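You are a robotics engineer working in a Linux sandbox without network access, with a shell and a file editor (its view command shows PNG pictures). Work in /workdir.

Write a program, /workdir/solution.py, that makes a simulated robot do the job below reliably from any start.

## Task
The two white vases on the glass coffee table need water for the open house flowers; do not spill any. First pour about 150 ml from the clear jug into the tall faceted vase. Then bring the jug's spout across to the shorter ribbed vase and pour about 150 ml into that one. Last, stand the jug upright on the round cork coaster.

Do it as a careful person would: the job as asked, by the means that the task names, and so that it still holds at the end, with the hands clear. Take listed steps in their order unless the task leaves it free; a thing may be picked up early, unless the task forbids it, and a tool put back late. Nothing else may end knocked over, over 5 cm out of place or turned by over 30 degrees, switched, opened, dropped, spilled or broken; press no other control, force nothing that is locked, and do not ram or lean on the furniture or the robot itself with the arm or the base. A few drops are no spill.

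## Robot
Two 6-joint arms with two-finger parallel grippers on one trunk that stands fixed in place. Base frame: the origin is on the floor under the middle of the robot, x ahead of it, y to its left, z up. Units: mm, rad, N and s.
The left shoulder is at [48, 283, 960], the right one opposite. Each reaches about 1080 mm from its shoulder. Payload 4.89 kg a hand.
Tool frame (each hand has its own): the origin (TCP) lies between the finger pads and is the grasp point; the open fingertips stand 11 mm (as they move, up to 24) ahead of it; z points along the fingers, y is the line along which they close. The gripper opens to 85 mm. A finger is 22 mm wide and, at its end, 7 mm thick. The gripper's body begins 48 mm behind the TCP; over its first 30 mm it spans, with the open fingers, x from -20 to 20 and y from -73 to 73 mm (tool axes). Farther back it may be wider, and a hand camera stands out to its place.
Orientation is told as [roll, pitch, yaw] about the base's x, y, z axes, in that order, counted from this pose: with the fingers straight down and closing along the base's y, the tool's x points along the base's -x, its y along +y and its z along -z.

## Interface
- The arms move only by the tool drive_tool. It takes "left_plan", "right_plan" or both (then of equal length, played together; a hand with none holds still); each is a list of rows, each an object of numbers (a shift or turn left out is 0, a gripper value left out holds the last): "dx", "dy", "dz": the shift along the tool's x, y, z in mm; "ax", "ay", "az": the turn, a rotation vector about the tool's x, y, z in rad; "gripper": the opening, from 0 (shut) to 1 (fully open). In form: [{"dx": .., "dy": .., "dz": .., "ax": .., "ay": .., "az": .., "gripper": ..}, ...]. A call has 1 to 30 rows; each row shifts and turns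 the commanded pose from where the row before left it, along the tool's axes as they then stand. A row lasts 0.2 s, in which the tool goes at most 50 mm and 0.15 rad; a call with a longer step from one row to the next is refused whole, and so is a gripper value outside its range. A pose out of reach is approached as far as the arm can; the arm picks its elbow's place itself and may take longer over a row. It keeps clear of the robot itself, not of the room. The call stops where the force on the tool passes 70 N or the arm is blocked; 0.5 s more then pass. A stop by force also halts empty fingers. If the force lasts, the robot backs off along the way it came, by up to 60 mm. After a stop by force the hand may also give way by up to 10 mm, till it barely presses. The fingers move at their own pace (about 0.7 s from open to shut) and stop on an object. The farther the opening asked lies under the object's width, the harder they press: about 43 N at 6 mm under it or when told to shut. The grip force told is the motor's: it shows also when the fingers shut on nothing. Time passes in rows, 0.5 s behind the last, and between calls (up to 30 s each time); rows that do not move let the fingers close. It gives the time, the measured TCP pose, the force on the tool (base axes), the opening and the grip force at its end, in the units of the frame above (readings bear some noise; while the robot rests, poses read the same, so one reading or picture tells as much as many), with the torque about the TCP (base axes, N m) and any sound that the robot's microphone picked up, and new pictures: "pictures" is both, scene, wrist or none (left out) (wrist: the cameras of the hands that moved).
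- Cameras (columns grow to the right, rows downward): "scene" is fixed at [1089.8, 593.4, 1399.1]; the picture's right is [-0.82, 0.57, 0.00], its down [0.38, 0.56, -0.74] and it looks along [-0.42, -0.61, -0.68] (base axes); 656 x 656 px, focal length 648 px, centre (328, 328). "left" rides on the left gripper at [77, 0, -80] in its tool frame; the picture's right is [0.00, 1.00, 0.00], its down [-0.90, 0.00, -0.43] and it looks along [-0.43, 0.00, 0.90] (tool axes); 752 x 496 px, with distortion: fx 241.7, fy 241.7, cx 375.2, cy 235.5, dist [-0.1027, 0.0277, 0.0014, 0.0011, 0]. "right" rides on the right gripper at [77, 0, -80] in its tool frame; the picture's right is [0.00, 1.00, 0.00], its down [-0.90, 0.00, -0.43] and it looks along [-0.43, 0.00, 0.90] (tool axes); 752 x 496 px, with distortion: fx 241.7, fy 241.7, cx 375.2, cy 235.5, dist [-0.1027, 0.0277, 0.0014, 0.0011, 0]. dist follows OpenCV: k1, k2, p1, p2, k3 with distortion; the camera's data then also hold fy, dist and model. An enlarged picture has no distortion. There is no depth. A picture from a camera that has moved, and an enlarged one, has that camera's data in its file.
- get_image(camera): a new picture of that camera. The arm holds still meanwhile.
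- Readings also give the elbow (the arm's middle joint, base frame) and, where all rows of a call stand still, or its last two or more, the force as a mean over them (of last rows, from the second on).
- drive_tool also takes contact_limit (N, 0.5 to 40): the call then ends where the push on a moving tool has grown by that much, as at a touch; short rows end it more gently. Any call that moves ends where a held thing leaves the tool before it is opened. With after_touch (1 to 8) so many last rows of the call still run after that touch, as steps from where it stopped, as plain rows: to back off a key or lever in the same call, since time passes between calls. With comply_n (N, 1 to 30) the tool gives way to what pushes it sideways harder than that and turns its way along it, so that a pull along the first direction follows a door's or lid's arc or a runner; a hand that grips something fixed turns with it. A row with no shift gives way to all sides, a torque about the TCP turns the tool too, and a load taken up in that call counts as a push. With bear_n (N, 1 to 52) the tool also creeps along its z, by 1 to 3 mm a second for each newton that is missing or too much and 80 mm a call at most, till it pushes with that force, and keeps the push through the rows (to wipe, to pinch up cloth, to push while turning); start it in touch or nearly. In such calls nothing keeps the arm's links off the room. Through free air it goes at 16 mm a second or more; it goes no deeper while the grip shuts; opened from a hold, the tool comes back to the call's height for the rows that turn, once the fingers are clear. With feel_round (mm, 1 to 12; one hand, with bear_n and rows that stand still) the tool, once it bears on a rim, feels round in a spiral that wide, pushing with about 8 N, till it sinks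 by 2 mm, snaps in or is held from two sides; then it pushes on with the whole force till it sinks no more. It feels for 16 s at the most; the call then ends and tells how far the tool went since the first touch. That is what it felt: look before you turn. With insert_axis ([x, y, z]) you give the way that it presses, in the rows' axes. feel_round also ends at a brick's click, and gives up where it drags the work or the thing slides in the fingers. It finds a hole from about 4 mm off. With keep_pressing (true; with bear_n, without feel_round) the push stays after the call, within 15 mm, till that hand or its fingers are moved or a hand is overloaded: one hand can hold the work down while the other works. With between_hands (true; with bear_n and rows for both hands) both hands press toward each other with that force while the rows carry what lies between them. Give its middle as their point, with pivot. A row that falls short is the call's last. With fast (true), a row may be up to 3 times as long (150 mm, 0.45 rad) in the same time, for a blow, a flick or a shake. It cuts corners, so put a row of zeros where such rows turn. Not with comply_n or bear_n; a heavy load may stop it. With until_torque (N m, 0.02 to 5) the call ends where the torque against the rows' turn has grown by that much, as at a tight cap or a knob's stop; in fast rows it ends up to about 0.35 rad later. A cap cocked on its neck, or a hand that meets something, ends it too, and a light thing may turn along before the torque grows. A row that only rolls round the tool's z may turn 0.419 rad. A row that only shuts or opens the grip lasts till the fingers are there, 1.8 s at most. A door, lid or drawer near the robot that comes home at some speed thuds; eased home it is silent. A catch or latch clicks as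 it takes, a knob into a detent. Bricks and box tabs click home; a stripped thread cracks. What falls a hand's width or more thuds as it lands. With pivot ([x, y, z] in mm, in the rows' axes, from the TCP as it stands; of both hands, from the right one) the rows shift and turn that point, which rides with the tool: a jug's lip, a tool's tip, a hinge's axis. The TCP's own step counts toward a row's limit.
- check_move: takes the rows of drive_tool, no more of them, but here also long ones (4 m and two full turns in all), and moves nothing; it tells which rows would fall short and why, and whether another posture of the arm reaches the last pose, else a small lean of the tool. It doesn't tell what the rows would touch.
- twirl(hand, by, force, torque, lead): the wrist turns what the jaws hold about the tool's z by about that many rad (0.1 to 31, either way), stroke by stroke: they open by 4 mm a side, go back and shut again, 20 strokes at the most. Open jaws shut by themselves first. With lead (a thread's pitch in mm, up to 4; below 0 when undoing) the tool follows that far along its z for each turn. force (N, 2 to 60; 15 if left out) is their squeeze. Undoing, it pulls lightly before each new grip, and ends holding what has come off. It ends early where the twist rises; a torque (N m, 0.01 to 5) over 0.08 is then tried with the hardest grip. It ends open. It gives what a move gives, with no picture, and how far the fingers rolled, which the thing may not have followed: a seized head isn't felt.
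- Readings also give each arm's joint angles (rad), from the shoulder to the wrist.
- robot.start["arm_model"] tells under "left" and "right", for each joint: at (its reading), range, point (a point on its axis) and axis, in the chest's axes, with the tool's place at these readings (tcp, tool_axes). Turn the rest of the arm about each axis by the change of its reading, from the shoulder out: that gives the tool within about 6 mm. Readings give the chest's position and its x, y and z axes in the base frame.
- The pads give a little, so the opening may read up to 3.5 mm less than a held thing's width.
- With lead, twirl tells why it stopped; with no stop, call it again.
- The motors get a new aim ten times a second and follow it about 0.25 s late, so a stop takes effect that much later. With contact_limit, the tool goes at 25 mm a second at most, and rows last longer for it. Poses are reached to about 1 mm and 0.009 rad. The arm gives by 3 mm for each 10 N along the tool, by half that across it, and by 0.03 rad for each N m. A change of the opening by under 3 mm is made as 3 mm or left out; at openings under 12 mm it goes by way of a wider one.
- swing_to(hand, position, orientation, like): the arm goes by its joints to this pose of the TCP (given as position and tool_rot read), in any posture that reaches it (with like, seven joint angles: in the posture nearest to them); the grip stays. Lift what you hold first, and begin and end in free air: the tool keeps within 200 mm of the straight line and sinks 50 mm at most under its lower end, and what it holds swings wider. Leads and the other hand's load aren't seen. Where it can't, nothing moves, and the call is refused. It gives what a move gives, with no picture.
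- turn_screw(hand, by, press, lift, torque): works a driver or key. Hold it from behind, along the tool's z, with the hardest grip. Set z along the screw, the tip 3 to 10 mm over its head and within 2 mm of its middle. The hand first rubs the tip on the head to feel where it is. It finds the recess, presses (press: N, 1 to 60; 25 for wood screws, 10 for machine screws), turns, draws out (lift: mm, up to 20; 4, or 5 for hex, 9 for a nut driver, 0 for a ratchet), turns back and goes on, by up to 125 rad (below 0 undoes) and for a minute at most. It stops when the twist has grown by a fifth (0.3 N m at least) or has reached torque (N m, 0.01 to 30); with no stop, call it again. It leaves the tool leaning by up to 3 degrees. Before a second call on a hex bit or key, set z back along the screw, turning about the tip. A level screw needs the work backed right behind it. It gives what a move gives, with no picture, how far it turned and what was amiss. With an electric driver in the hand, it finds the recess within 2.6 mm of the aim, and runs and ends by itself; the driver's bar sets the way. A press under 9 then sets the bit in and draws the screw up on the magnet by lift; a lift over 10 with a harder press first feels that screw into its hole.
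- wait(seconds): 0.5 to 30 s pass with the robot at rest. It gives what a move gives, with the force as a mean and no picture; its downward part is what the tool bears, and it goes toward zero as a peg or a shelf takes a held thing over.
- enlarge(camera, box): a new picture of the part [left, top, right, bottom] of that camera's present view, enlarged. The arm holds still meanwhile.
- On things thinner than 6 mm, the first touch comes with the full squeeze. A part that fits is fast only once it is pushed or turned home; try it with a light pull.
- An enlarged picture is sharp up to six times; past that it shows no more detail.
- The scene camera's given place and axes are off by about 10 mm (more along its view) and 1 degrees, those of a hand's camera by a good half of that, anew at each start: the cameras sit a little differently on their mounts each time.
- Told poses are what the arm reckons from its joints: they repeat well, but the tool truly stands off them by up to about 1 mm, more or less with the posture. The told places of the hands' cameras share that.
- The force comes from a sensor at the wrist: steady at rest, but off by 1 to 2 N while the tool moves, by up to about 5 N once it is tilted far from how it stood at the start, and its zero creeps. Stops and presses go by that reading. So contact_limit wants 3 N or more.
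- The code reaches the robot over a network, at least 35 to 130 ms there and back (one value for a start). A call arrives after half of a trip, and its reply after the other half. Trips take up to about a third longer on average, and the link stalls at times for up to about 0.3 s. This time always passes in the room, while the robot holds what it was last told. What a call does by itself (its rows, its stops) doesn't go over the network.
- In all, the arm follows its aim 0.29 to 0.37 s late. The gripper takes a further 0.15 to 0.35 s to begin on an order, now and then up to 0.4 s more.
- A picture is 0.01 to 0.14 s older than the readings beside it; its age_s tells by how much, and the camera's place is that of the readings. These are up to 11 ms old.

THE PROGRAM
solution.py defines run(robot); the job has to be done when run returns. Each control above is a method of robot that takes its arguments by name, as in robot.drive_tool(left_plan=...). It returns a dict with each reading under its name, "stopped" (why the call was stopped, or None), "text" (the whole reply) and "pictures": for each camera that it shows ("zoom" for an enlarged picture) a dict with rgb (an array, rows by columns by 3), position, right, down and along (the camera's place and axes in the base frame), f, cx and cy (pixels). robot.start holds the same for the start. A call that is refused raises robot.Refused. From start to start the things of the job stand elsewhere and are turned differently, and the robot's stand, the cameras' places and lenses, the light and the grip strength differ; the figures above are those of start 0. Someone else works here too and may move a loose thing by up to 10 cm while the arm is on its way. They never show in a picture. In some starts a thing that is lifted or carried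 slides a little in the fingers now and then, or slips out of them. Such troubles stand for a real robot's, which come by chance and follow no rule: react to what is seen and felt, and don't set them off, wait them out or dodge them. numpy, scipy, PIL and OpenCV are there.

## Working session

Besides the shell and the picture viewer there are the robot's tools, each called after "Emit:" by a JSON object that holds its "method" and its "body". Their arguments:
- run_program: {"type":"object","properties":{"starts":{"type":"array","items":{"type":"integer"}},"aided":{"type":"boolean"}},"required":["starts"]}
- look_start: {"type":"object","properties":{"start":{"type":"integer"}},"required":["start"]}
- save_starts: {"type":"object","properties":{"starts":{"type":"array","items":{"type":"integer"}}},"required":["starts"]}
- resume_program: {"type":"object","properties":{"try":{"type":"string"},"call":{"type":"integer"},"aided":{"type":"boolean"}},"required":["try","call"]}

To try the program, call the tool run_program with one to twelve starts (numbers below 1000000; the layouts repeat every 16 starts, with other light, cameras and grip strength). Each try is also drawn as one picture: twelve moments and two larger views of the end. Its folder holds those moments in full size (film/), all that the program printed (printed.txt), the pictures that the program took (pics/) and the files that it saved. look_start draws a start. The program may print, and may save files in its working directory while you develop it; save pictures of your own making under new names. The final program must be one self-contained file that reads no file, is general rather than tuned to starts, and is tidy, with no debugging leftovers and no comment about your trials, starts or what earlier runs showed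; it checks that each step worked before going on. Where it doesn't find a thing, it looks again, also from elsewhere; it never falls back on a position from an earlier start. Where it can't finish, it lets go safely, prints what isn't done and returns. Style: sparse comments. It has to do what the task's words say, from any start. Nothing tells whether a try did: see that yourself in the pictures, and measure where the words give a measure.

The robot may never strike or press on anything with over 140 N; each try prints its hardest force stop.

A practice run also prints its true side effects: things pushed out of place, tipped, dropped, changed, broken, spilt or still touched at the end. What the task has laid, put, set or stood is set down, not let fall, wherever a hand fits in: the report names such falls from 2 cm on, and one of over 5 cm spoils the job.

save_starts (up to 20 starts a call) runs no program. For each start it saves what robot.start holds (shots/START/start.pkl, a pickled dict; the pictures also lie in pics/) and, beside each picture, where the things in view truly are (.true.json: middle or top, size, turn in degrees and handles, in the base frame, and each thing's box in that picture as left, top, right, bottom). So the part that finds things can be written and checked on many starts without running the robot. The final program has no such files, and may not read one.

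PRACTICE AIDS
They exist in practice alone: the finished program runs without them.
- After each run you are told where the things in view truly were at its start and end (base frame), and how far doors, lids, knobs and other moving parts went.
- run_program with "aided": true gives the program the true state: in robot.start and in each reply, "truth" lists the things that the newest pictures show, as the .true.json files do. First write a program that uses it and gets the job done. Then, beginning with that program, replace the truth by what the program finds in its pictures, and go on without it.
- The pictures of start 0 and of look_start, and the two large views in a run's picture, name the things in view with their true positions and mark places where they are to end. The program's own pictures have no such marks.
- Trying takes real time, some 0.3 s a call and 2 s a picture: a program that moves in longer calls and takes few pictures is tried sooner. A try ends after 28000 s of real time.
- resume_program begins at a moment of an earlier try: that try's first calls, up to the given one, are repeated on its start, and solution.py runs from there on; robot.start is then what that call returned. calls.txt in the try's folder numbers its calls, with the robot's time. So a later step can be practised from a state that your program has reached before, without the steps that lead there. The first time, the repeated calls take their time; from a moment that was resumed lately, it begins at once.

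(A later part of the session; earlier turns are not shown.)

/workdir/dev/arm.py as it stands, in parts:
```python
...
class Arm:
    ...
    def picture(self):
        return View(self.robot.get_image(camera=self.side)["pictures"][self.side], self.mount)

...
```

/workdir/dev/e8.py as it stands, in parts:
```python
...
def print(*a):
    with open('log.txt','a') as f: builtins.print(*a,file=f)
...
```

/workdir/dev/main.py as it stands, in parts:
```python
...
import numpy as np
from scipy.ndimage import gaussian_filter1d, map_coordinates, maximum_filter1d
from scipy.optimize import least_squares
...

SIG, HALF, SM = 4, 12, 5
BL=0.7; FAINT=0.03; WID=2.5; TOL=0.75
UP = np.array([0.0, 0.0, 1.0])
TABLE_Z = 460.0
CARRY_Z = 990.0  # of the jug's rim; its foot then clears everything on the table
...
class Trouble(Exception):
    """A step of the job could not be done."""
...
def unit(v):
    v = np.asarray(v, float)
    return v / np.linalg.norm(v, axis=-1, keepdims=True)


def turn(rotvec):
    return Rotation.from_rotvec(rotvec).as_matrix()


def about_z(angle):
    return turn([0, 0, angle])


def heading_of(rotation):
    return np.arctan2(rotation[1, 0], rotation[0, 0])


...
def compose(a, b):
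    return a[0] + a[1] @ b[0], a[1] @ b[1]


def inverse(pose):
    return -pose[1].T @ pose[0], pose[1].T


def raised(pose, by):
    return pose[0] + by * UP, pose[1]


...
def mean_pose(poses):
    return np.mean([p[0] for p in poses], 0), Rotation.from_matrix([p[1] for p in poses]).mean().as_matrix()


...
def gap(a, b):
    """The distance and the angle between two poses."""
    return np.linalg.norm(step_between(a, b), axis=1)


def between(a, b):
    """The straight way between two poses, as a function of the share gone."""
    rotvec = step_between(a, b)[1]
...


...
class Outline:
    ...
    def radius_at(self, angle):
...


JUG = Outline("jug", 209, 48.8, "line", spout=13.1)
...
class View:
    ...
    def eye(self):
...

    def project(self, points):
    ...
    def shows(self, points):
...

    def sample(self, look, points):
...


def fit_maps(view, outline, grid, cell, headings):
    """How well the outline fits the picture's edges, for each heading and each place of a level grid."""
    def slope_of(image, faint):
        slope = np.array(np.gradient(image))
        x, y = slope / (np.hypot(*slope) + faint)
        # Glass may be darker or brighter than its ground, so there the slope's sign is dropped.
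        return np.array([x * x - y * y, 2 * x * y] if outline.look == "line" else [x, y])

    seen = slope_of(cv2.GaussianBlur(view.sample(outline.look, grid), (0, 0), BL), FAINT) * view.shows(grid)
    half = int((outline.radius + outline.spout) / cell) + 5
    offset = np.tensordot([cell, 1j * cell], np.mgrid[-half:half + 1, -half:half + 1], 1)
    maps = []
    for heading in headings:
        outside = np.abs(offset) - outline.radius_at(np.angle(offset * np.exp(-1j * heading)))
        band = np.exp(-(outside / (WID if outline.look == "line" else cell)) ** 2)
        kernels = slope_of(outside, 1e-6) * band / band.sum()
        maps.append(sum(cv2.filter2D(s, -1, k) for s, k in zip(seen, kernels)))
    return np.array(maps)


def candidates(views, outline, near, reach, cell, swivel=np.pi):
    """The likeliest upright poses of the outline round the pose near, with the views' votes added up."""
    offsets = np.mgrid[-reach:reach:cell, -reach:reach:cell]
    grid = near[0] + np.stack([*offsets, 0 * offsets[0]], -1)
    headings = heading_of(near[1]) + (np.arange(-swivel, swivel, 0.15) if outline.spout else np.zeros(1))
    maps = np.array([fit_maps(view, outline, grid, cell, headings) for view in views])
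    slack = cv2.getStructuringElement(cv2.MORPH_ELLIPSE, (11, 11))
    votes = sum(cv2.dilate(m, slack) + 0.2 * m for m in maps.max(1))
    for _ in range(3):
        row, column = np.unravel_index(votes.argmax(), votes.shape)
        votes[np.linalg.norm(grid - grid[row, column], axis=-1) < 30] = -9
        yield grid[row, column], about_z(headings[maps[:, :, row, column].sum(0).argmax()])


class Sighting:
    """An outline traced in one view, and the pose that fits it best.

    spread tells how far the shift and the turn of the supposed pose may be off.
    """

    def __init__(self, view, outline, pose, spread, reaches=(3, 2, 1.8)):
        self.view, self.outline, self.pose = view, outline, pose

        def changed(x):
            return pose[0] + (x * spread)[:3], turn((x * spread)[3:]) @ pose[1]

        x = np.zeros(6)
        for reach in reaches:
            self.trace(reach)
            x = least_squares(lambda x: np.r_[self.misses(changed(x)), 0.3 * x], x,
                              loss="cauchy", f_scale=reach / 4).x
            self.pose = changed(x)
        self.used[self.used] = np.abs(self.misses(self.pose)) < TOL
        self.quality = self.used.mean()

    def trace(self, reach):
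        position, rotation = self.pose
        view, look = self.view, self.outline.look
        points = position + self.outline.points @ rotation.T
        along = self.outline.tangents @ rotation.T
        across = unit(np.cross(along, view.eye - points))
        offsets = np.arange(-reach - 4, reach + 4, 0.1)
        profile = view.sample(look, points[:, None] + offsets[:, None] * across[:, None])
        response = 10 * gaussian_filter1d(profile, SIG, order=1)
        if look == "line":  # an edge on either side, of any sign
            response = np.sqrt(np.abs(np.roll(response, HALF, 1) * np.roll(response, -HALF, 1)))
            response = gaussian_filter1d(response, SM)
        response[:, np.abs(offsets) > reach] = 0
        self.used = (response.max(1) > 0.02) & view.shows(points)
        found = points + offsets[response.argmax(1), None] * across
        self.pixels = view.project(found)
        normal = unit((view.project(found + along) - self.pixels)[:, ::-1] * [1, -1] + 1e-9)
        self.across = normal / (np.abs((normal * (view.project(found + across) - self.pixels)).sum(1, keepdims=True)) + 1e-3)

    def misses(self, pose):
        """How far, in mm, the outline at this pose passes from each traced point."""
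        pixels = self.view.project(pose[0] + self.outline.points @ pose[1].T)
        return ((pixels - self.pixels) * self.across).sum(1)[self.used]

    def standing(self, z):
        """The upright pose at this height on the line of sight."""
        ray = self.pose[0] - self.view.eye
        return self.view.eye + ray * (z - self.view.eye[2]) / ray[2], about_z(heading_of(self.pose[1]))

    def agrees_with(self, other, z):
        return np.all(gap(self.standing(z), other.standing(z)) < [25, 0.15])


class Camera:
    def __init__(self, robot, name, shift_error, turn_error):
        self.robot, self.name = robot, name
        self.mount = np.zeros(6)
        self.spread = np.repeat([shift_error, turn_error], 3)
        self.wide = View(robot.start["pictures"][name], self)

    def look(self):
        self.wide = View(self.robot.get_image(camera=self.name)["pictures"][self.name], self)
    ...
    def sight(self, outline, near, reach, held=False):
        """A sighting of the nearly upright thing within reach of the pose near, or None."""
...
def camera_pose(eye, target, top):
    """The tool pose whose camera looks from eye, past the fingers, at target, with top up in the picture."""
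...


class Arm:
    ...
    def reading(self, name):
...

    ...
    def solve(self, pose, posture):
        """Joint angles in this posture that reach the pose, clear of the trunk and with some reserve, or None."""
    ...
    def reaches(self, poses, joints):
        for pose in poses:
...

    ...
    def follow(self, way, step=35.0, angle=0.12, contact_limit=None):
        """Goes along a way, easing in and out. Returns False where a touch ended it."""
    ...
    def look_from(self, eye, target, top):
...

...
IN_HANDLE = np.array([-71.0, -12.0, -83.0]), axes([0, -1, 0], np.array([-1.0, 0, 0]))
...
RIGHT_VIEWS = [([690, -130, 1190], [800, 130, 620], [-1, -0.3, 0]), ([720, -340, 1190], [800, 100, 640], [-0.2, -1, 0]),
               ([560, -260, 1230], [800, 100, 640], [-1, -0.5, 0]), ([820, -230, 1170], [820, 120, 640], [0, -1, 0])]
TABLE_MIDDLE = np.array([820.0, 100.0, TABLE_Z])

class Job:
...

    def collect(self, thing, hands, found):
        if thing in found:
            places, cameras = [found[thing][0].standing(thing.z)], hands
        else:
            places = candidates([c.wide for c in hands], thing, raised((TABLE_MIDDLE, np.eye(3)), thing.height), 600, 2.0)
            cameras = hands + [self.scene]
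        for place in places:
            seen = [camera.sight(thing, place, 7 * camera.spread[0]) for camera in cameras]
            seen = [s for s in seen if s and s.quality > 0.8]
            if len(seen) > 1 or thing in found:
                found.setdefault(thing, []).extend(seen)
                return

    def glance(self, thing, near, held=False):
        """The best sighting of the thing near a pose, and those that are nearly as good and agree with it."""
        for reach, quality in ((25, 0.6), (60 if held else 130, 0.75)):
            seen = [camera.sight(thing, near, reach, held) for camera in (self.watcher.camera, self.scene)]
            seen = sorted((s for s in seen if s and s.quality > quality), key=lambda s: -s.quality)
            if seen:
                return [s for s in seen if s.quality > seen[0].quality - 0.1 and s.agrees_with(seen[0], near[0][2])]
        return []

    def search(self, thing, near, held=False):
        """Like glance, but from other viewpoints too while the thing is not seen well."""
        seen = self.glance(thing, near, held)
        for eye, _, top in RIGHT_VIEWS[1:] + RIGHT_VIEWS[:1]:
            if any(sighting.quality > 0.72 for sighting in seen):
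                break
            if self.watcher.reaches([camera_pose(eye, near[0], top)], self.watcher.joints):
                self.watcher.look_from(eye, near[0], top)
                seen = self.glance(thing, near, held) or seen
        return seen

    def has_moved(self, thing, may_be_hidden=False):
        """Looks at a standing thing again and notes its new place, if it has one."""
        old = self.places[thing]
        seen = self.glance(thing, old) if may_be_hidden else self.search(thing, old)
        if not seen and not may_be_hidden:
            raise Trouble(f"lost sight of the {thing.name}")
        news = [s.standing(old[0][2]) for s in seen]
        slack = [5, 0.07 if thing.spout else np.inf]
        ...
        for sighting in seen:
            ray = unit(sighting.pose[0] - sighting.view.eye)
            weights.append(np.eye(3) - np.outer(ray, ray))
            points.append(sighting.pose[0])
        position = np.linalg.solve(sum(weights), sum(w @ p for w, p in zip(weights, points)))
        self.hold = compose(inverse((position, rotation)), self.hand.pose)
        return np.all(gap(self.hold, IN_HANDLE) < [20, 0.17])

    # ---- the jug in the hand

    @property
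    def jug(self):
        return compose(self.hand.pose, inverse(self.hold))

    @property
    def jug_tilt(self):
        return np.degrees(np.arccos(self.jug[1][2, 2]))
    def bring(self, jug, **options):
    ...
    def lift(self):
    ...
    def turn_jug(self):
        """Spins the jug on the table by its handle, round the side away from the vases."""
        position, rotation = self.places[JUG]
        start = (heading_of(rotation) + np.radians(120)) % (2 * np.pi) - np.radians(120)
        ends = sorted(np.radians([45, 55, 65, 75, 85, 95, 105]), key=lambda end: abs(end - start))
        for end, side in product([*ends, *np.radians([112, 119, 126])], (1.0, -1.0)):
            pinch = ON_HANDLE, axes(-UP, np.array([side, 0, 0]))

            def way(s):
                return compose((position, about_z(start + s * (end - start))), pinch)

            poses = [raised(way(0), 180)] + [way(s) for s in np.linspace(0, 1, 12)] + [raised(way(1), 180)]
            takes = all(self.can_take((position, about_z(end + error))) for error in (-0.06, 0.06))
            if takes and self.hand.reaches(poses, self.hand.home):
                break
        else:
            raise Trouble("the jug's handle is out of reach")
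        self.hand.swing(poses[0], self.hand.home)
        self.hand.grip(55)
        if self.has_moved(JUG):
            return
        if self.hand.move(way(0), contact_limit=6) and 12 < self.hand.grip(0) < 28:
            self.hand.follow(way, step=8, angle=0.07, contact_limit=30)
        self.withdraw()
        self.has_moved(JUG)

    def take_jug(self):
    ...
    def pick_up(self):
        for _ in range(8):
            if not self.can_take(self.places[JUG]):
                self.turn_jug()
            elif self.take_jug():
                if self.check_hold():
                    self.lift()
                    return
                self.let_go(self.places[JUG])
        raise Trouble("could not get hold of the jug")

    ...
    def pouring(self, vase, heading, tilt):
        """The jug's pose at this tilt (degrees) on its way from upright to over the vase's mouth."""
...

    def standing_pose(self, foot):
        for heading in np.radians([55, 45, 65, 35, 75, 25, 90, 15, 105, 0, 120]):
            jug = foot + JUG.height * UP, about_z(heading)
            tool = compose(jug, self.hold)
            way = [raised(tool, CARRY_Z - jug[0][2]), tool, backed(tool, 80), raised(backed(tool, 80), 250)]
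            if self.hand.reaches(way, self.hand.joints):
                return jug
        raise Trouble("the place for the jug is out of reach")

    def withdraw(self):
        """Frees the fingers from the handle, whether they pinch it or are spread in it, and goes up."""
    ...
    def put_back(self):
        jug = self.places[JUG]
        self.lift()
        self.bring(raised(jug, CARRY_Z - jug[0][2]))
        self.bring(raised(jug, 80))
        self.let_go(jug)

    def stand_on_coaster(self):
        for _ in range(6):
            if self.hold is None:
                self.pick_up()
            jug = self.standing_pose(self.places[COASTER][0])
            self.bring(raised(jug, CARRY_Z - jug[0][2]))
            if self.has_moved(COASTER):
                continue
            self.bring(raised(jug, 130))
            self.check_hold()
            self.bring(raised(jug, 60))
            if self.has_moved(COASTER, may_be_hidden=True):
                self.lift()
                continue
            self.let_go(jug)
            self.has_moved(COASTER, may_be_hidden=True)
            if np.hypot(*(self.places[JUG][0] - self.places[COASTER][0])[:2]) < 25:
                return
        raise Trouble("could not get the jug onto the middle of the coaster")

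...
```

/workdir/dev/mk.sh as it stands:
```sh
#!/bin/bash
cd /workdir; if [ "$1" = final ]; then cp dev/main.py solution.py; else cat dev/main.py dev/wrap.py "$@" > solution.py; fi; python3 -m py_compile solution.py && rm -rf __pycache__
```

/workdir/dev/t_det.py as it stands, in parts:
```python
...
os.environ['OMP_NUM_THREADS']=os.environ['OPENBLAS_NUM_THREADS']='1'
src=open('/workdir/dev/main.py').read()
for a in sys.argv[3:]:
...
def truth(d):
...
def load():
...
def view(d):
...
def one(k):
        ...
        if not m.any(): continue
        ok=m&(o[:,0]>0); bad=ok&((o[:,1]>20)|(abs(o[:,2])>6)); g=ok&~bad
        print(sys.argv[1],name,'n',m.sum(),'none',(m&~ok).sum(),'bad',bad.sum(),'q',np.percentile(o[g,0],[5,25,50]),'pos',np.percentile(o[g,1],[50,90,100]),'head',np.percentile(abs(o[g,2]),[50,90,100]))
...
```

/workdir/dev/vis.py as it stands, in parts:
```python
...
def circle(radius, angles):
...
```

```bash
cd /workdir && cp dev/main.py dev/main_mid.py && python3 - <<'E'
p='dev/main.py'; s=open(p).read()
old=s[s.index('def fit_maps'):s.index('class Sighting')]
new='''def fit_maps(view, outline, grid, cell, headings):
    """How well the outline fits the picture's edges, for each heading and each place of a flat grid."""
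    def slope_of(image, faint):
        slope = np.array(np.gradient(image))
        x, y = slope / (np.hypot(*slope) + faint)
        # Glass may be darker or brighter than its ground, so there the slope's sign is dropped.
        return np.array([x * x - y * y, 2 * x * y] if outline.look == "line" else [x, y])

    seen = slope_of(cv2.GaussianBlur(view.sample(outline.look, grid), (0, 0), BL), FAINT) * view.shows(grid)
    half = int((outline.radius + outline.spout) / cell) + 5
    offset = np.tensordot([cell, 1j * cell], np.mgrid[-half:half + 1, -half:half + 1], 1)
    maps = []
    for heading in headings:
        outside = np.abs(offset) - outline.radius_at(np.angle(offset * np.exp(-1j * heading)))
        band = np.exp(-(outside / (WID if outline.look == "line" else cell)) ** 2)
        kernels = slope_of(outside, 1e-6) * band / band.sum()
        maps.append(sum(cv2.filter2D(s, -1, k) for s, k in zip(seen, kernels)))
    return np.array(maps)


def candidates(views, outline, near, reach, cell, swivel=np.pi):
    """The likeliest poses of the outline in the plane of the pose near, with the views' votes added up."""
    offsets = np.mgrid[-reach:reach:cell, -reach:reach:cell]
    grid = near[0] + np.stack(offsets, -1) @ near[1][:, :2].T
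    headings = np.arange(-swivel, swivel, 0.15) if outline.spout else [0]
    maps = np.array([fit_maps(view, outline, grid, cell, headings) for view in views])
    slack = cv2.getStructuringElement(cv2.MORPH_ELLIPSE, (11, 11))
    votes = sum(cv2.dilate(m, slack) + 0.2 * m for m in maps.max(1))
    for _ in range(3):
        row, column = np.unravel_index(votes.argmax(), votes.shape)
        votes[np.linalg.norm(grid - grid[row, column], axis=-1) < 30] = -9
        yield grid[row, column], near[1] @ about_z(headings[maps[:, :, row, column].sum(0).argmax()])


'''
s=s.replace(old,new); open(p,'w').write(s)
E
python3 dev/t_det.py a jug;  python3 dev/t_det.py b jug 'BL=0.7=>BL=0.5' 'WID=2.5=>WID=1.8'; python3 dev/t_det.py c jug 'BL=0.7=>BL=0.5' 'WID=2.5=>WID=1.8' 'TOL=0.75=>TOL=0.5'
```

```text
a ('left', False) n 36 none 0 bad 0 q [0.68 0.92 0.97] pos [1.84 3.34 5.01] head [0.25 0.52 0.67]
a ('right', False) n 113 none 1 bad 0 q [0.74 0.82 0.95] pos [1.4  3.66 4.82] head [0.36 1.31 1.99]
a ('right', True) n 79 none 2 bad 2 q [0.63 0.77 0.9 ] pos [2.27 4.98 7.11] head [0.71 2.37 5.64]
       25s60:37 jug 25 [0.63 1.17 7.38]
       25s63:68 jug 25 [ 0.61  0.9  11.52]
a ('scene', False) n 109 none 2 bad 0 q [0.78 0.84 0.92] pos [ 3.11  8.48 18.63] head [0.49 1.06 2.1 ]
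a ('scene', True) n 81 none 9 bad 5 q [0.72 0.8  0.86] pos [ 4.81  8.16 15.46] head [0.52 2.43 5.15]
       25s115:42 jug 25 [ 0.72  9.21 -8.38]
       25s115:44 jug 60 [ 0.7   9.44 -8.24]
       25s115:46 jug 25 [ 0.68  8.94 -7.37]
       25s115:48 jug 60 [  0.68   9.62 -10.68]
       25s115:49 jug 60 [  0.63   9.56 -10.75]
none: 25s115:32r 25s115:47r 25s62:40s 25s62:42s 25s62:44s 25s62:46s 25s62:48s 25s62:50s 25s62:51s 25s62:62s 25s62:70s 25s62:76s 25s62:77s 25s63:65r | 33 s
false positives [0.71 0.72 0.76 0.77 0.78 0.78] ['25s115:72', '25s147:65', '25s61:59'] 0.43333333333333335
b ('left', False) n 36 none 0 bad 0 q [0.68 0.92 0.97] pos [1.84 3.33 5.01] head [0.25 0.53 0.73]
b ('right', False) n 113 none 1 bad 0 q [0.74 0.82 0.95] pos [1.4  3.66 4.84] head [0.35 1.32 1.99]
b ('right', True) n 79 none 2 bad 3 q [0.66 0.79 0.9 ] pos [2.3  5.02 7.11] head [0.7  2.83 5.6 ]
       25s60:37 jug 25 [0.63 1.17 7.38]
       25s63:49 jug 25 [0.65 0.18 8.08]
       25s63:65 jug 25 [0.68 0.97 8.  ]
b ('scene', False) n 109 none 2 bad 0 q [0.78 0.84 0.92] pos [ 3.11  8.51 18.63] head [0.48 1.06 2.1 ]
b ('scene', True) n 81 none 9 bad 5 q [0.7  0.8  0.86] pos [ 4.81  8.16 15.5 ] head [0.51 2.72 5.15]
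       25s115:42 jug 25 [ 0.73  9.18 -6.59]
       25s115:44 jug 60 [ 0.7   9.44 -8.24]
       25s115:46 jug 25 [ 0.71  9.19 -8.18]
       25s115:48 jug 60 [  0.68   9.62 -10.68]
       25s115:49 jug 60 [  0.63   9.56 -10.75]
none: 25s115:32r 25s115:47r 25s62:40s 25s62:42s 25s62:44s 25s62:46s 25s62:48s 25s62:50s 25s62:51s 25s62:62s 25s62:70s 25s62:76s 25s62:77s 25s63:68r | 34 s
false positives [0.74 0.75 0.76 0.76 0.76 0.77] ['25s115:80', '25s147:65', '25s115:72'] 0.43333333333333335
c ('left', False) n 36 none 0 bad 0 q [0.68 0.89 0.95] pos [1.84 3.33 5.01] head [0.25 0.53 0.73]
c ('right', False) n 113 none 2 bad 0 q [0.65 0.78 0.92] pos [1.39 3.67 4.84] head [0.36 1.32 1.99]
c ('right', True) n 79 none 19 bad 0 q [0.67 0.82 0.9 ] pos [2.35 5.15 6.38] head [0.65 1.33 1.93]
c ('scene', False) n 109 none 2 bad 0 q [0.67 0.75 0.86] pos [ 3.11  8.51 18.63] head [0.48 1.06 2.1 ]
c ('scene', True) n 81 none 16 bad 1 q [0.63 0.73 0.79] pos [ 4.9   8.25 15.5 ] head [0.51 2.48 5.15]
       25s115:42 jug 25 [ 0.61  9.18 -6.59]
none: 25s115:32r 25s115:33r 25s115:41r 25s115:43r 25s115:44s 25s115:45r 25s115:46s 25s115:47r 25s115:48s 25s115:49s 25s119:42s 25s131:43r 25s60:37r 25s60:40r 25s61:39r 25s61:40s 25s61:41s 25s62:39r 25s62:40s 25s62:41r 25s62:42s 25s62:43r 25s62:44s 25s62:45r 25s62:46s 25s62:48s 25s62:50s 25s62:51s 25s62:52r 25s62:62s 25s62:70s 25s62:76s 25s62:77s 25s63:35r 25s63:49r 25s63:52r 25s63:65r 25s63:68r 25s99:52r | 35 s
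false positives [0.68 0.68 0.69 0.69 0.72 0.72] ['25s96:63', '25s115:72', '25s147:65'] 0.3416666666666667
```

```bash
cd /workdir && cat > dev/t_fp.py <<'E'
import sys
__name__='x'; exec(open('/workdir/dev/t_det.py').read())
from multiprocessing import Pool
F=load()[::2]
def f(k):
    d=F[k]; cam,v=view(d); out=[]
    J=truth({'o':'jug','truth':d['truth']})
    for z in (d['near'][0][2],):
      for pose in candidates([v],JUG,(d['near'][0],np.eye(3)),100,1.5):
        s=Sighting(v,JUG,pose,[5,5,8,.01,.01,.05])
        if J is None or np.linalg.norm(s.standing(J[0][2])[0]-J[0])>25: out.append((s.quality,s.pose[0][2]-z,k,s.pose))
    return out
sys.modules['x']=sys.modules['__main__']
with Pool() as P: R=sum(P.map(f,range(len(F)),4),[])
R.sort(key=lambda r:-r[0]); ims=[]
for q,dz,k,pose in R[:12]:
    d=F[k]; print(round(q,2),round(dz,1),d['id'],d['o'],d['cam']); cam,v=view(d); im=v.picture['rgb'].copy()
    px=v.project(pose[0]+JUG.points@pose[1].T); c=px.mean(0); r=int(np.abs(px-c).max()*1.5)
    for p in px[::3]: cv2.circle(im,tuple(int(x) for x in p),max(1,r//120),(0,255,0),-1)
    im=cv2.getRectSubPix(im,(2*r,2*r),tuple(c.astype(float))); ims.append(cv2.resize(im,(256,256),interpolation=cv2.INTER_AREA))
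cv2.imwrite('/tmp/m.png',np.vstack([np.hstack(ims[k:k+6]) for k in range(0,len(ims),6)])[...,::-1])
E
python3 dev/t_fp.py x jug
```

```text
0.79 4.7 25s115:72 coaster scene
0.79 -0.9 25s147:65 coaster scene
0.78 -3.6 25s61:19 coaster right
0.75 -2.7 25s147:11 coaster scene
0.75 -1.0 25s147:71 coaster scene
0.74 -4.3 25s135:10 coaster right
0.73 -1.5 25s135:64 coaster scene
0.73 -2.4 25s96:19 coaster right
0.73 1.0 25s99:68 coaster right
0.72 -2.2 25s119:19 coaster right
0.71 -4.3 25s147:19 coaster right
0.71 -7.4 25s61:59 coaster right
```

View /tmp/m.png

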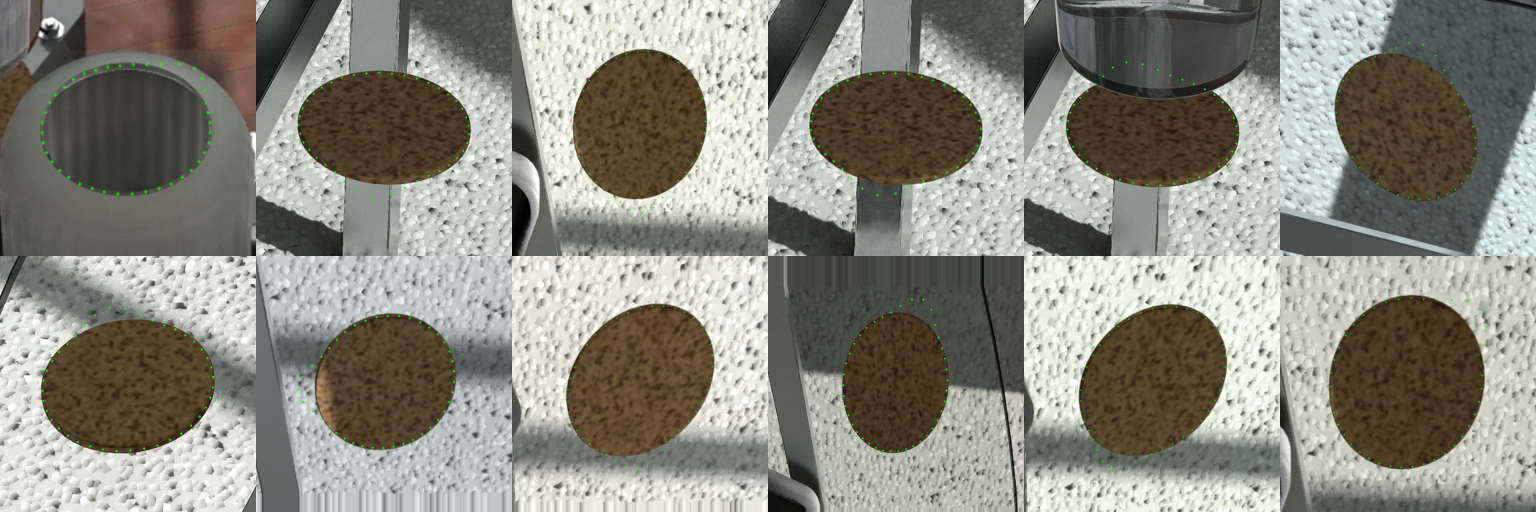

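```bash
cd /workdir && python3 - <<'E'
s=open('dev/t_fp.py').read()
s=s.replace("for z in (d['near'][0][2],):","for z in ((d['near'][0][2],) if d['o']=='jug' else (JUG.z,)):\n      ray=d['near'][0]-v.eye; c=v.eye+ray*(z-v.eye[2])/ray[2]")
s=s.replace("(d['near'][0],np.eye(3))","(c,np.eye(3))")
open('dev/t_fp.py','w').write(s)
E
python3 dev/t_fp.py x jug
```

```text
0.7 -24.6 25s119:69 coaster right
0.7 -23.8 25s131:66 coaster scene
0.69 -27.4 25s131:68 coaster scene
0.68 0.0 25s61:71 coaster scene
0.67 -22.9 25s119:67 coaster right
0.66 25.8 25s99:64 ribbed vase right
0.64 1.2 25s135:76 coaster scene
0.62 -15.6 25s119:65 jug right
0.61 -47.9 25s61:11 coaster scene
0.6 1.2 25s61:69 coaster scene
0.58 -6.1 25s116:1 jug right
0.58 -15.2 25s119:33 jug scene
```

```bash
cd /workdir && python3 - <<'E'
p='dev/main.py'; s=open(p).read()
def rep(a,b):
    global s
    assert s.count(a)==1,(s.count(a),a); s=s.replace(a,b)
def block(a,b,new):
    global s
    i=s.index(a); j=s.index(b,i); s=s[:i]+new+s[j:]
rep(", maximum_filter1d","")
rep("SIG, HALF, SM = 4, 12, 5\nBL=0.7; FAINT=0.03; WID=2.5; TOL=0.75\n","")
rep("(0, 0), BL), FAINT)","(0, 0), 0.7), 0.03)")
rep('''np.exp(-(outside / (WID if outline.look == "line" else cell)) ** 2)''',"np.exp(-(outside / 2) ** 2)")
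block("class Sighting:","class Camera:",'''class Sighting:
    """An outline traced in one view, and the pose that fits it best.

    spread tells how far the shift and the turn of the supposed pose may be off.
    """

    def __init__(self, view, outline, pose, spread):
        self.view, self.outline, self.pose = view, outline, pose

        def changed(x):
            return pose[0] + (x * spread)[:3], turn((x * spread)[3:]) @ pose[1]

        x = np.zeros(6)
        for reach in (3, 2, 1.8):
            self.trace(reach)
            x = least_squares(lambda x: np.r_[self.misses(changed(x)), 0.3 * x], x,
                              loss="cauchy", f_scale=reach / 4).x
            self.pose = changed(x)
        self.used[self.used] = np.abs(self.misses(self.pose)) < 0.75
        self.quality = self.used.mean()
        self.good = self.quality > 0.77

    def trace(self, reach):
        position, rotation = self.pose
        view, look = self.view, self.outline.look
        points = position + self.outline.points @ rotation.T
        along = self.outline.tangents @ rotation.T
        across = unit(np.cross(along, view.eye - points))
        offsets = np.arange(-reach - 4, reach + 4, 0.1)
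        profile = view.sample(look, points[:, None] + offsets[:, None] * across[:, None])
        response = 10 * gaussian_filter1d(profile, 4, order=1)
        if look == "line":  # an edge on either side, of any sign
            response = gaussian_filter1d(np.sqrt(np.abs(np.roll(response, 12, 1) * np.roll(response, -12, 1))), 5)
        response[:, np.abs(offsets) > reach] = 0
        self.used = (response.max(1) > 0.02) & view.shows(points)
        found = points + offsets[response.argmax(1), None] * across
        self.pixels = view.project(found)
        normal = unit((view.project(found + along) - self.pixels)[:, ::-1] * [1, -1] + 1e-9)
        pixels_per_mm = np.abs((normal * (view.project(found + across) - self.pixels)).sum(1, keepdims=True))
        self.across = normal / (pixels_per_mm + 1e-3)

    def misses(self, pose):
        """How far, in mm, the outline at this pose passes from each traced point."""
        pixels = self.view.project(pose[0] + self.outline.points @ pose[1].T)
        return ((pixels - self.pixels) * self.across).sum(1)[self.used]

    def standing(self, z):
        """The upright pose at this height on the line of sight."""
        ray = self.pose[0] - self.view.eye
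        return self.view.eye + ray * (z - self.view.eye[2]) / ray[2], about_z(heading_of(self.pose[1]))

    def confirms(self, pose):
        """Whether the thing may be at this pose, given the camera's error and how well the thing shows."""
        distance, angle = gap(self.standing(pose[0][2]), pose)
        shift, swivel = (7, 0.1) if self.good else (14, 0.25)
        return distance < self.view.camera.error + shift and (angle < swivel or not self.outline.spout)


''')
rep('''    def __init__(self, robot, name, shift_error, turn_error):
        self.robot, self.name = robot, name
        self.mount = np.zeros(6)
        self.spread = np.repeat([shift_error, turn_error], 3)
''','''    def __init__(self, robot, name, error, turn_error):
        self.robot, self.name, self.error = robot, name, error
        self.mount = np.zeros(6)
        self.spread = np.repeat([error, turn_error], 3)
''')
block("    def collect(self","    # ---- the jug in the hand",'''    def collect(self, thing, hands, found):
        known = found.get(thing, [])
        cameras = hands if any(s.view.camera is self.scene for s in known) else hands + [self.scene]
        if known:
            places = [known[0].standing(thing.z)]
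        else:
            places = candidates([camera.wide for camera in hands], thing, raised(TABLE, thing.height), 600, 2.0)
        for place in places:
            seen = [camera.sight(thing, place, 7 * camera.error) for camera in cameras]
            seen = known + [s for s in seen if s and s.good]
            if len(seen) > 1:
                found[thing] = seen
                return

    def glance(self, thing, near, held=False):
        """Good sightings of the thing that agree, the surest first; else weak ones that confirm the pose near."""
        for reach in (25, 60 if held else 130):
            seen = [camera.sight(thing, near, reach, held) for camera in (self.watcher.camera, self.scene)]
            good = [s for s in seen if s and s.good]
            expected = good[0].standing(near[0][2]) if good else near
            seen = [s for s in good or seen if s and s.confirms(expected)]
            if seen:
                return seen
        return []

    def search(self, thing, near, held=False):
        """Like glance, but from other viewpoints too while the thing is not seen well."""
        seen = self.glance(thing, near, held)
        for eye, _, top in RIGHT_VIEWS[1:] + RIGHT_VIEWS[:1]:
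            if seen and seen[0].good:
                break
            if self.watcher.reaches([camera_pose(eye, near[0], top)], self.watcher.joints):
                self.watcher.look_from(eye, near[0], top)
                seen = self.glance(thing, near, held) or seen
        return seen

    def has_moved(self, thing, may_be_hidden=False):
        """Looks at a standing thing again and notes its new place, if it has one."""
        old = self.places[thing]
        seen = self.glance(thing, old) if may_be_hidden else self.search(thing, old)
        if not seen and not may_be_hidden:
            raise Trouble(f"lost sight of the {thing.name}")
        if not seen or seen[0].confirms(old):
            return False
        self.places[thing] = seen[0].standing(old[0][2])
        return True

    def look_closely(self):
        """Refines the standing jug's place, if possible by the camera of the hand that is to take it."""
        self.hand.camera.look()
        old = self.places[JUG]
        for camera in (self.hand.camera, self.watcher.camera):
            seen = camera.sight(JUG, old, 25)
            if seen and seen.good and gap(old, seen.pose)[1] < 0.3:
                new = seen.standing(old[0][2])
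                self.places[JUG] = between(new, old)(2 / max(gap(old, new)[0], 4))
                return

    def check_hold(self):
        """Sees how the upright jug sits in the hand, and tells whether that is fit for pouring."""
        seen = self.search(JUG, self.jug, held=True)
        if seen and seen[0].good:
            rotation = mean_pose([s.pose for s in seen])[1]
            # One view tells depth poorly: take the point nearest to the lines of sight and to the hand's word.
            weights, points = [np.eye(3) / 10 ** 2], [self.hand.pose[0] - rotation @ self.hold[0]]
            for sighting in seen:
                ray = unit(sighting.pose[0] - sighting.view.eye)
                weights.append((np.eye(3) - np.outer(ray, ray)) / sighting.view.camera.error ** 2)
                points.append(sighting.pose[0])
            position = np.linalg.solve(sum(weights), sum(w @ p for w, p in zip(weights, points)))
            self.hold = compose(inverse((position, rotation)), self.hand.pose)
        return bool(seen) and np.all(gap(self.hold, IN_HANDLE) < [20, 0.17])

''')
rep("TABLE_MIDDLE = np.array([820.0, 100.0, TABLE_Z])","TABLE = np.array([820.0, 100.0, TABLE_Z]), np.eye(3)")
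rep('''            self.hand.follow(way, step=8, angle=0.07, contact_limit=30)
        self.withdraw()''','''            self.hand.follow(way, step=8, angle=0.07, contact_limit=30)
            spun = compose(self.hand.pose, inverse(pinch))
            self.places[JUG] = position, about_z(heading_of(spun[1]))
        self.withdraw()''')
rep('''    def standing_pose(self, foot):
        for heading in np.radians([55, 45, 65, 35, 75, 25, 90, 15, 105, 0, 120]):
''','''    def standing_pose(self, foot, wanted=np.radians(55)):
        for heading in wanted + np.radians([0, -10, 10, -20, 20, -30, 35, -40, 50, -55, 65]):
''')
rep('''        jug = self.places[JUG]
        self.lift()
        self.bring(raised(jug, CARRY_Z''','''        self.lift()
        rim, rotation = self.places[JUG]
        jug = self.standing_pose(rim - JUG.height * UP, heading_of(rotation))
        self.bring(raised(jug, CARRY_Z''')
rep('''        if self.hold is None:
            self.withdraw()
            return
        if self.jug_tilt''','''        if self.hold is None or self.hand.reading("opening") > 83:
            self.hold = None
            self.withdraw()
            return
        if self.jug_tilt''')
open(p,'w').write(s)
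s=open('dev/t_det.py').read()
s=s.replace("ok=m&(o[:,0]>0); bad","ok=m&(o[:,0]>0); G=m&(o[:,0]>.77); print('   good',G.sum(),'pos',np.percentile(o[G,1],[50,90,99,100]),'head',np.percentile(abs(o[G,2]),[50,90,99,100])); bad")
open('dev/t_det.py','w').write(s)
E
python3 dev/t_det.py a jug | grep -v ^none; python3 dev/t_det.py o other | grep -v ^none
```

```text
   good 32 pos [1.84 3.51 4.76 5.01] head [0.24 0.55 0.65 0.65]
a ('left', False) n 36 none 0 bad 0 q [0.68 0.92 0.97] pos [1.84 3.33 5.01] head [0.25 0.51 0.65]
   good 98 pos [1.28 3.73 4.68 4.82] head [0.44 1.39 1.95 1.99]
a ('right', False) n 113 none 1 bad 0 q [0.74 0.83 0.95] pos [1.4  3.66 4.82] head [0.37 1.32 1.99]
   good 57 pos [2.38 5.17 5.98 6.38] head [0.63 1.17 1.9  1.93]
a ('right', True) n 79 none 1 bad 3 q [0.63 0.78 0.9 ] pos [2.27 4.98 7.11] head [0.68 2.03 5.64]
       25s60:37 jug 25 [0.63 1.17 7.38]
       25s63:65 jug 25 [0.68 0.97 8.  ]
       25s63:68 jug 25 [ 0.61  0.9  11.52]
   good 102 pos [ 3.08  7.9  18.5  18.63] head [0.53 1.06 1.39 2.05]
a ('scene', False) n 109 none 2 bad 0 q [0.78 0.84 0.92] pos [ 3.11  8.51 18.63] head [0.49 1.06 2.05]
   good 56 pos [ 4.97  8.54 12.78 15.46] head [0.49 1.52 4.5  5.15]
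a ('scene', True) n 81 none 9 bad 5 q [0.71 0.8  0.86] pos [ 4.81  8.16 15.46] head [0.51 2.72 5.15]
       25s115:42 jug 25 [ 0.72  9.21 -8.38]
       25s115:44 jug 60 [ 0.7   9.44 -8.24]
       25s115:46 jug 25 [ 0.71  9.19 -8.18]
       25s115:48 jug 60 [  0.68   9.62 -10.68]
       25s115:49 jug 60 [  0.63   9.56 -10.75]
false positives [0.76 0.76 0.76 0.77 0.78 0.78] ['25s115:72', '25s147:65', '25s61:59'] 0.43333333333333335
   good 72 pos [1.63 3.42 4.71 4.99] head [0. 0. 0. 0.]
o ('left', False) n 72 none 0 bad 0 q [0.9  0.99 1.  ] pos [1.63 3.42 4.99] head [0. 0. 0.]
   good 139 pos [1.59 2.75 4.74 5.31] head [0. 0. 0. 0.]
o ('right', False) n 228 none 57 bad 0 q [0.66 0.81 0.94] pos [1.79 2.94 9.  ] head [0. 0. 0.]
   good 148 pos [1.92 4.92 5.51 5.74] head [0. 0. 0. 0.]
o ('scene', False) n 198 none 33 bad 0 q [0.68 0.86 0.96] pos [ 1.96  4.93 17.82] head [0. 0. 0.]
```

```bash
cd /workdir && dev/mk.sh dev/rec.py && echo ok
```

```text
ok
```

Emit:
{"method": "run_program", "body": {"starts": [63,115,135,62,99,96,116,83,148,149], "aided": true}}

```text
start 63: the program ran to its end; ended at 177 s after 128 calls; force stops 0; side effects: none; picture: runs/026_start63/film.png
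truly, at the start (base frame, mm): water jug middle [639.0, 256.0, 565.0], turned -90.0 degrees; tall faceted vase middle [937.0, 264.0, 603.0], turned 176.0 degrees; ribbed vase middle [831.0, 126.0, 561.0], turned -90.0 degrees; coaster top [609.0, 60.0, 466.0], turned -90.0 degrees
truly, at the end (base frame, mm): water jug middle [596.0, 40.0, 571.0], turned -125.0 degrees; tall faceted vase middle [937.0, 264.0, 603.0], turned 176.0 degrees; ribbed vase middle [831.0, 126.0, 561.0], turned -90.0 degrees
truly, parts that move: boxwood sprigs turns from -10 (shut) to 10 (open) degrees: 0 at the start, 0 to 0.1 on the way, 0.1 at the end
The jug stands on the coaster.

start 115: the program ran to its end; ended at 222 s after 151 calls; force stops 0; side effects: none; picture: runs/026_start115/film.png
truly, at the start (base frame, mm): water jug middle [601.0, 449.0, 565.0], turned 102.0 degrees; tall faceted vase middle [924.0, 157.0, 603.0], turned 6.0 degrees; ribbed vase middle [773.0, 76.0, 561.0], turned -90.0 degrees; coaster top [555.0, 28.0, 466.0], turned 17.0 degrees
truly, at the end (base frame, mm): water jug middle [541.0, 10.0, 571.0], turned -125.0 degrees; tall faceted vase middle [924.0, 157.0, 603.0], turned 6.0 degrees; ribbed vase middle [773.0, 76.0, 561.0], turned -90.0 degrees; coaster middle [555.0, 28.0, 463.0], turned 17.0 degrees
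truly, parts that move: boxwood sprigs turns from -10 (shut) to 10 (open) degrees: 0 at the start, 0 to 0.2 on the way, 0.2 at the end
The jug stands on the coaster.

start 135: the program ran to its end; ended at 210 s after 154 calls; force stops 0; side effects: none; picture: runs/026_start135/film.png
truly, at the start (base frame, mm): water jug middle [778.0, 315.0, 565.0], turned -17.0 degrees; tall faceted vase middle [1045.0, 82.0, 603.0], turned -168.0 degrees; ribbed vase middle [918.0, -67.0, 561.0], turned -179.0 degrees; coaster top [698.0, -184.0, 466.0], turned 114.0 degrees
truly, at the end (base frame, mm): water jug middle [684.0, -203.0, 571.0], turned -125.0 degrees; tall faceted vase middle [1045.0, 82.0, 603.0], turned -168.0 degrees; ribbed vase middle [918.0, -67.0, 561.0], turned -179.0 degrees; coaster middle [699.0, -183.0, 463.0], turned 114.0 degrees
truly, parts that move: boxwood sprigs turns from -10 (shut) to 10 (open) degrees: 0 at the start, 0 to 0.2 on the way, 0.2 at the end
The jug stands on the coaster.

start 62: the program ran to its end; ended at 181 s after 133 calls; force stops 0; side effects: none; picture: runs/026_start62/film.png
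truly, at the start (base frame, mm): water jug middle [734.0, 156.0, 565.0], turned -90.0 degrees; tall faceted vase middle [1021.0, 137.0, 603.0], turned -90.0 degrees; ribbed vase middle [926.0, 26.0, 561.0], turned -90.0 degrees; coaster top [703.0, -7.0, 466.0], turned -108.0 degrees
truly, at the end (base frame, mm): water jug middle [689.0, -27.0, 571.0], turned -125.0 degrees; tall faceted vase middle [1021.0, 137.0, 603.0], turned -90.0 degrees; ribbed vase middle [926.0, 26.0, 561.0], turned -90.0 degrees; coaster middle [704.0, -7.0, 463.0], turned -108.0 degrees
truly, parts that move: boxwood sprigs turns from -10 (shut) to 10 (open) degrees: 0 at the start, 0 to 0.1 on the way, 0.1 at the end
The jug stands on the coaster.

start 99: the program ran to its end; ended at 215 s after 144 calls; force stops 0; side effects: none; picture: runs/026_start99/film.png
truly, at the start (base frame, mm): water jug middle [601.0, 449.0, 565.0], turned 102.0 degrees; tall faceted vase middle [924.0, 157.0, 603.0], turned 6.0 degrees; ribbed vase middle [773.0, 76.0, 561.0], turned -90.0 degrees; coaster top [555.0, 28.0, 466.0], turned 17.0 degrees
truly, at the end (base frame, mm): water jug middle [541.0, 12.0, 571.0], turned -136.0 degrees; tall faceted vase middle [924.0, 157.0, 603.0], turned 6.0 degrees; ribbed vase middle [773.0, 76.0, 561.0], turned -90.0 degrees
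truly, parts that move: boxwood sprigs turns from -10 (shut) to 10 (open) degrees: 0 at the start, 0 to 0.2 on the way, 0.2 at the end
The jug stands on the coaster.

start 96: the program ran to its end; ended at 222 s after 156 calls; force stops 0; side effects: none; picture: runs/026_start96/film.png
truly, at the start (base frame, mm): water jug middle [696.0, 327.0, 565.0], turned 97.0 degrees; tall faceted vase middle [1017.0, 91.0, 603.0], turned -90.0 degrees; ribbed vase middle [987.0, -44.0, 561.0], turned -91.0 degrees; coaster top [717.0, 78.0, 466.0], turned 179.0 degrees
truly, at the end (base frame, mm): water jug middle [706.0, 60.0, 571.0], turned -124.0 degrees; tall faceted vase middle [1017.0, 91.0, 603.0], turned -90.0 degrees; ribbed vase middle [987.0, -44.0, 561.0], turned -91.0 degrees; coaster top [717.0, 78.0, 466.0], turned 179.0 degrees; coaster middle [717.0, 78.0, 463.0], turned 179.0 degrees
truly, parts that move: boxwood sprigs turns from -10 (shut) to 10 (open) degrees: 0 at the start, 0 to 0.2 on the way, 0.2 at the end
The jug stands on the coaster.

start 116: the program ran to its end; ended at 212 s after 142 calls; force stops 0; side effects: none; picture: runs/026_start116/film.png
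truly, at the start (base frame, mm): water jug middle [706.0, 233.0, 565.0], turned 6.0 degrees; tall faceted vase middle [1017.0, 13.0, 603.0], turned -90.0 degrees; ribbed vase middle [922.0, -98.0, 561.0], turned -90.0 degrees; coaster top [708.0, -285.0, 466.0], turned -177.0 degrees
truly, at the end (base frame, mm): water jug middle [697.0, -301.0, 571.0], turned -124.0 degrees; tall faceted vase middle [1017.0, 13.0, 603.0], turned -90.0 degrees; ribbed vase middle [922.0, -98.0, 561.0], turned -90.0 degrees; coaster middle [708.0, -286.0, 463.0], turned -176.0 degrees
truly, parts that move: boxwood sprigs turns from -10 (shut) to 10 (open) degrees: 0 at the start, 0 to 0.2 on the way, 0.2 at the end
The jug stands on the coaster.

start 83: the program ran to its end; ended at 221 s after 147 calls; force stops 0; side effects: none; picture: runs/026_start83/film.png
truly, at the start (base frame, mm): water jug middle [601.0, 449.0, 565.0], turned 102.0 degrees; tall faceted vase middle [924.0, 157.0, 603.0], turned 6.0 degrees; ribbed vase middle [773.0, 76.0, 561.0], turned -90.0 degrees; coaster top [555.0, 28.0, 466.0], turned 17.0 degrees
truly, at the end (base frame, mm): water jug middle [542.0, 11.0, 571.0], turned -125.0 degrees; tall faceted vase middle [924.0, 157.0, 603.0], turned 6.0 degrees; ribbed vase middle [773.0, 76.0, 561.0], turned -90.0 degrees; coaster middle [555.0, 28.0, 463.0], turned 17.0 degrees
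truly, parts that move: boxwood sprigs turns from -10 (shut) to 10 (open) degrees: 0 at the start, 0 to 0.2 on the way, 0.2 at the end
The jug stands on the coaster.

start 148: the program ran to its end; ended at 193 s after 125 calls; force stops 0; side effects: none; picture: runs/026_start148/film.png
truly, at the start (base frame, mm): water jug middle [706.0, 233.0, 565.0], turned 6.0 degrees; tall faceted vase middle [1017.0, 13.0, 603.0], turned -90.0 degrees; ribbed vase middle [922.0, -98.0, 561.0], turned -90.0 degrees; coaster top [708.0, -285.0, 466.0], turned -177.0 degrees
truly, at the end (base frame, mm): water jug middle [696.0, -304.0, 571.0], turned -125.0 degrees; tall faceted vase middle [1017.0, 13.0, 603.0], turned -90.0 degrees; ribbed vase middle [922.0, -98.0, 561.0], turned -90.0 degrees; coaster top [709.0, -284.0, 466.0], turned -177.0 degrees; coaster middle [709.0, -284.0, 463.0], turned -177.0 degrees
truly, parts that move: boxwood sprigs turns from -10 (shut) to 10 (open) degrees: 0 at the start, 0 to 0.2 on the way, 0.2 at the end
The jug stands on the coaster.

start 149: the program ran to its end; ended at 178 s after 128 calls; force stops 0; side effects: none; picture: runs/026_start149/film.png
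truly, at the start (base frame, mm): water jug middle [654.0, 206.0, 565.0], turned -90.0 degrees; tall faceted vase middle [941.0, 187.0, 603.0], turned -90.0 degrees; ribbed vase middle [846.0, 76.0, 561.0], turned -90.0 degrees; coaster top [621.0, -83.0, 466.0], turned -150.0 degrees
truly, at the end (base frame, mm): water jug middle [609.0, -103.0, 571.0], turned -125.0 degrees; tall faceted vase middle [941.0, 187.0, 603.0], turned -90.0 degrees; ribbed vase middle [846.0, 76.0, 561.0], turned -90.0 degrees; coaster middle [621.0, -82.0, 463.0], turned -150.0 degrees
truly, parts that move: boxwood sprigs turns from -10 (shut) to 10 (open) degrees: 0 at the start, 0 to 0.2 on the way, 0.2 at the end
The jug stands on the coaster.
```

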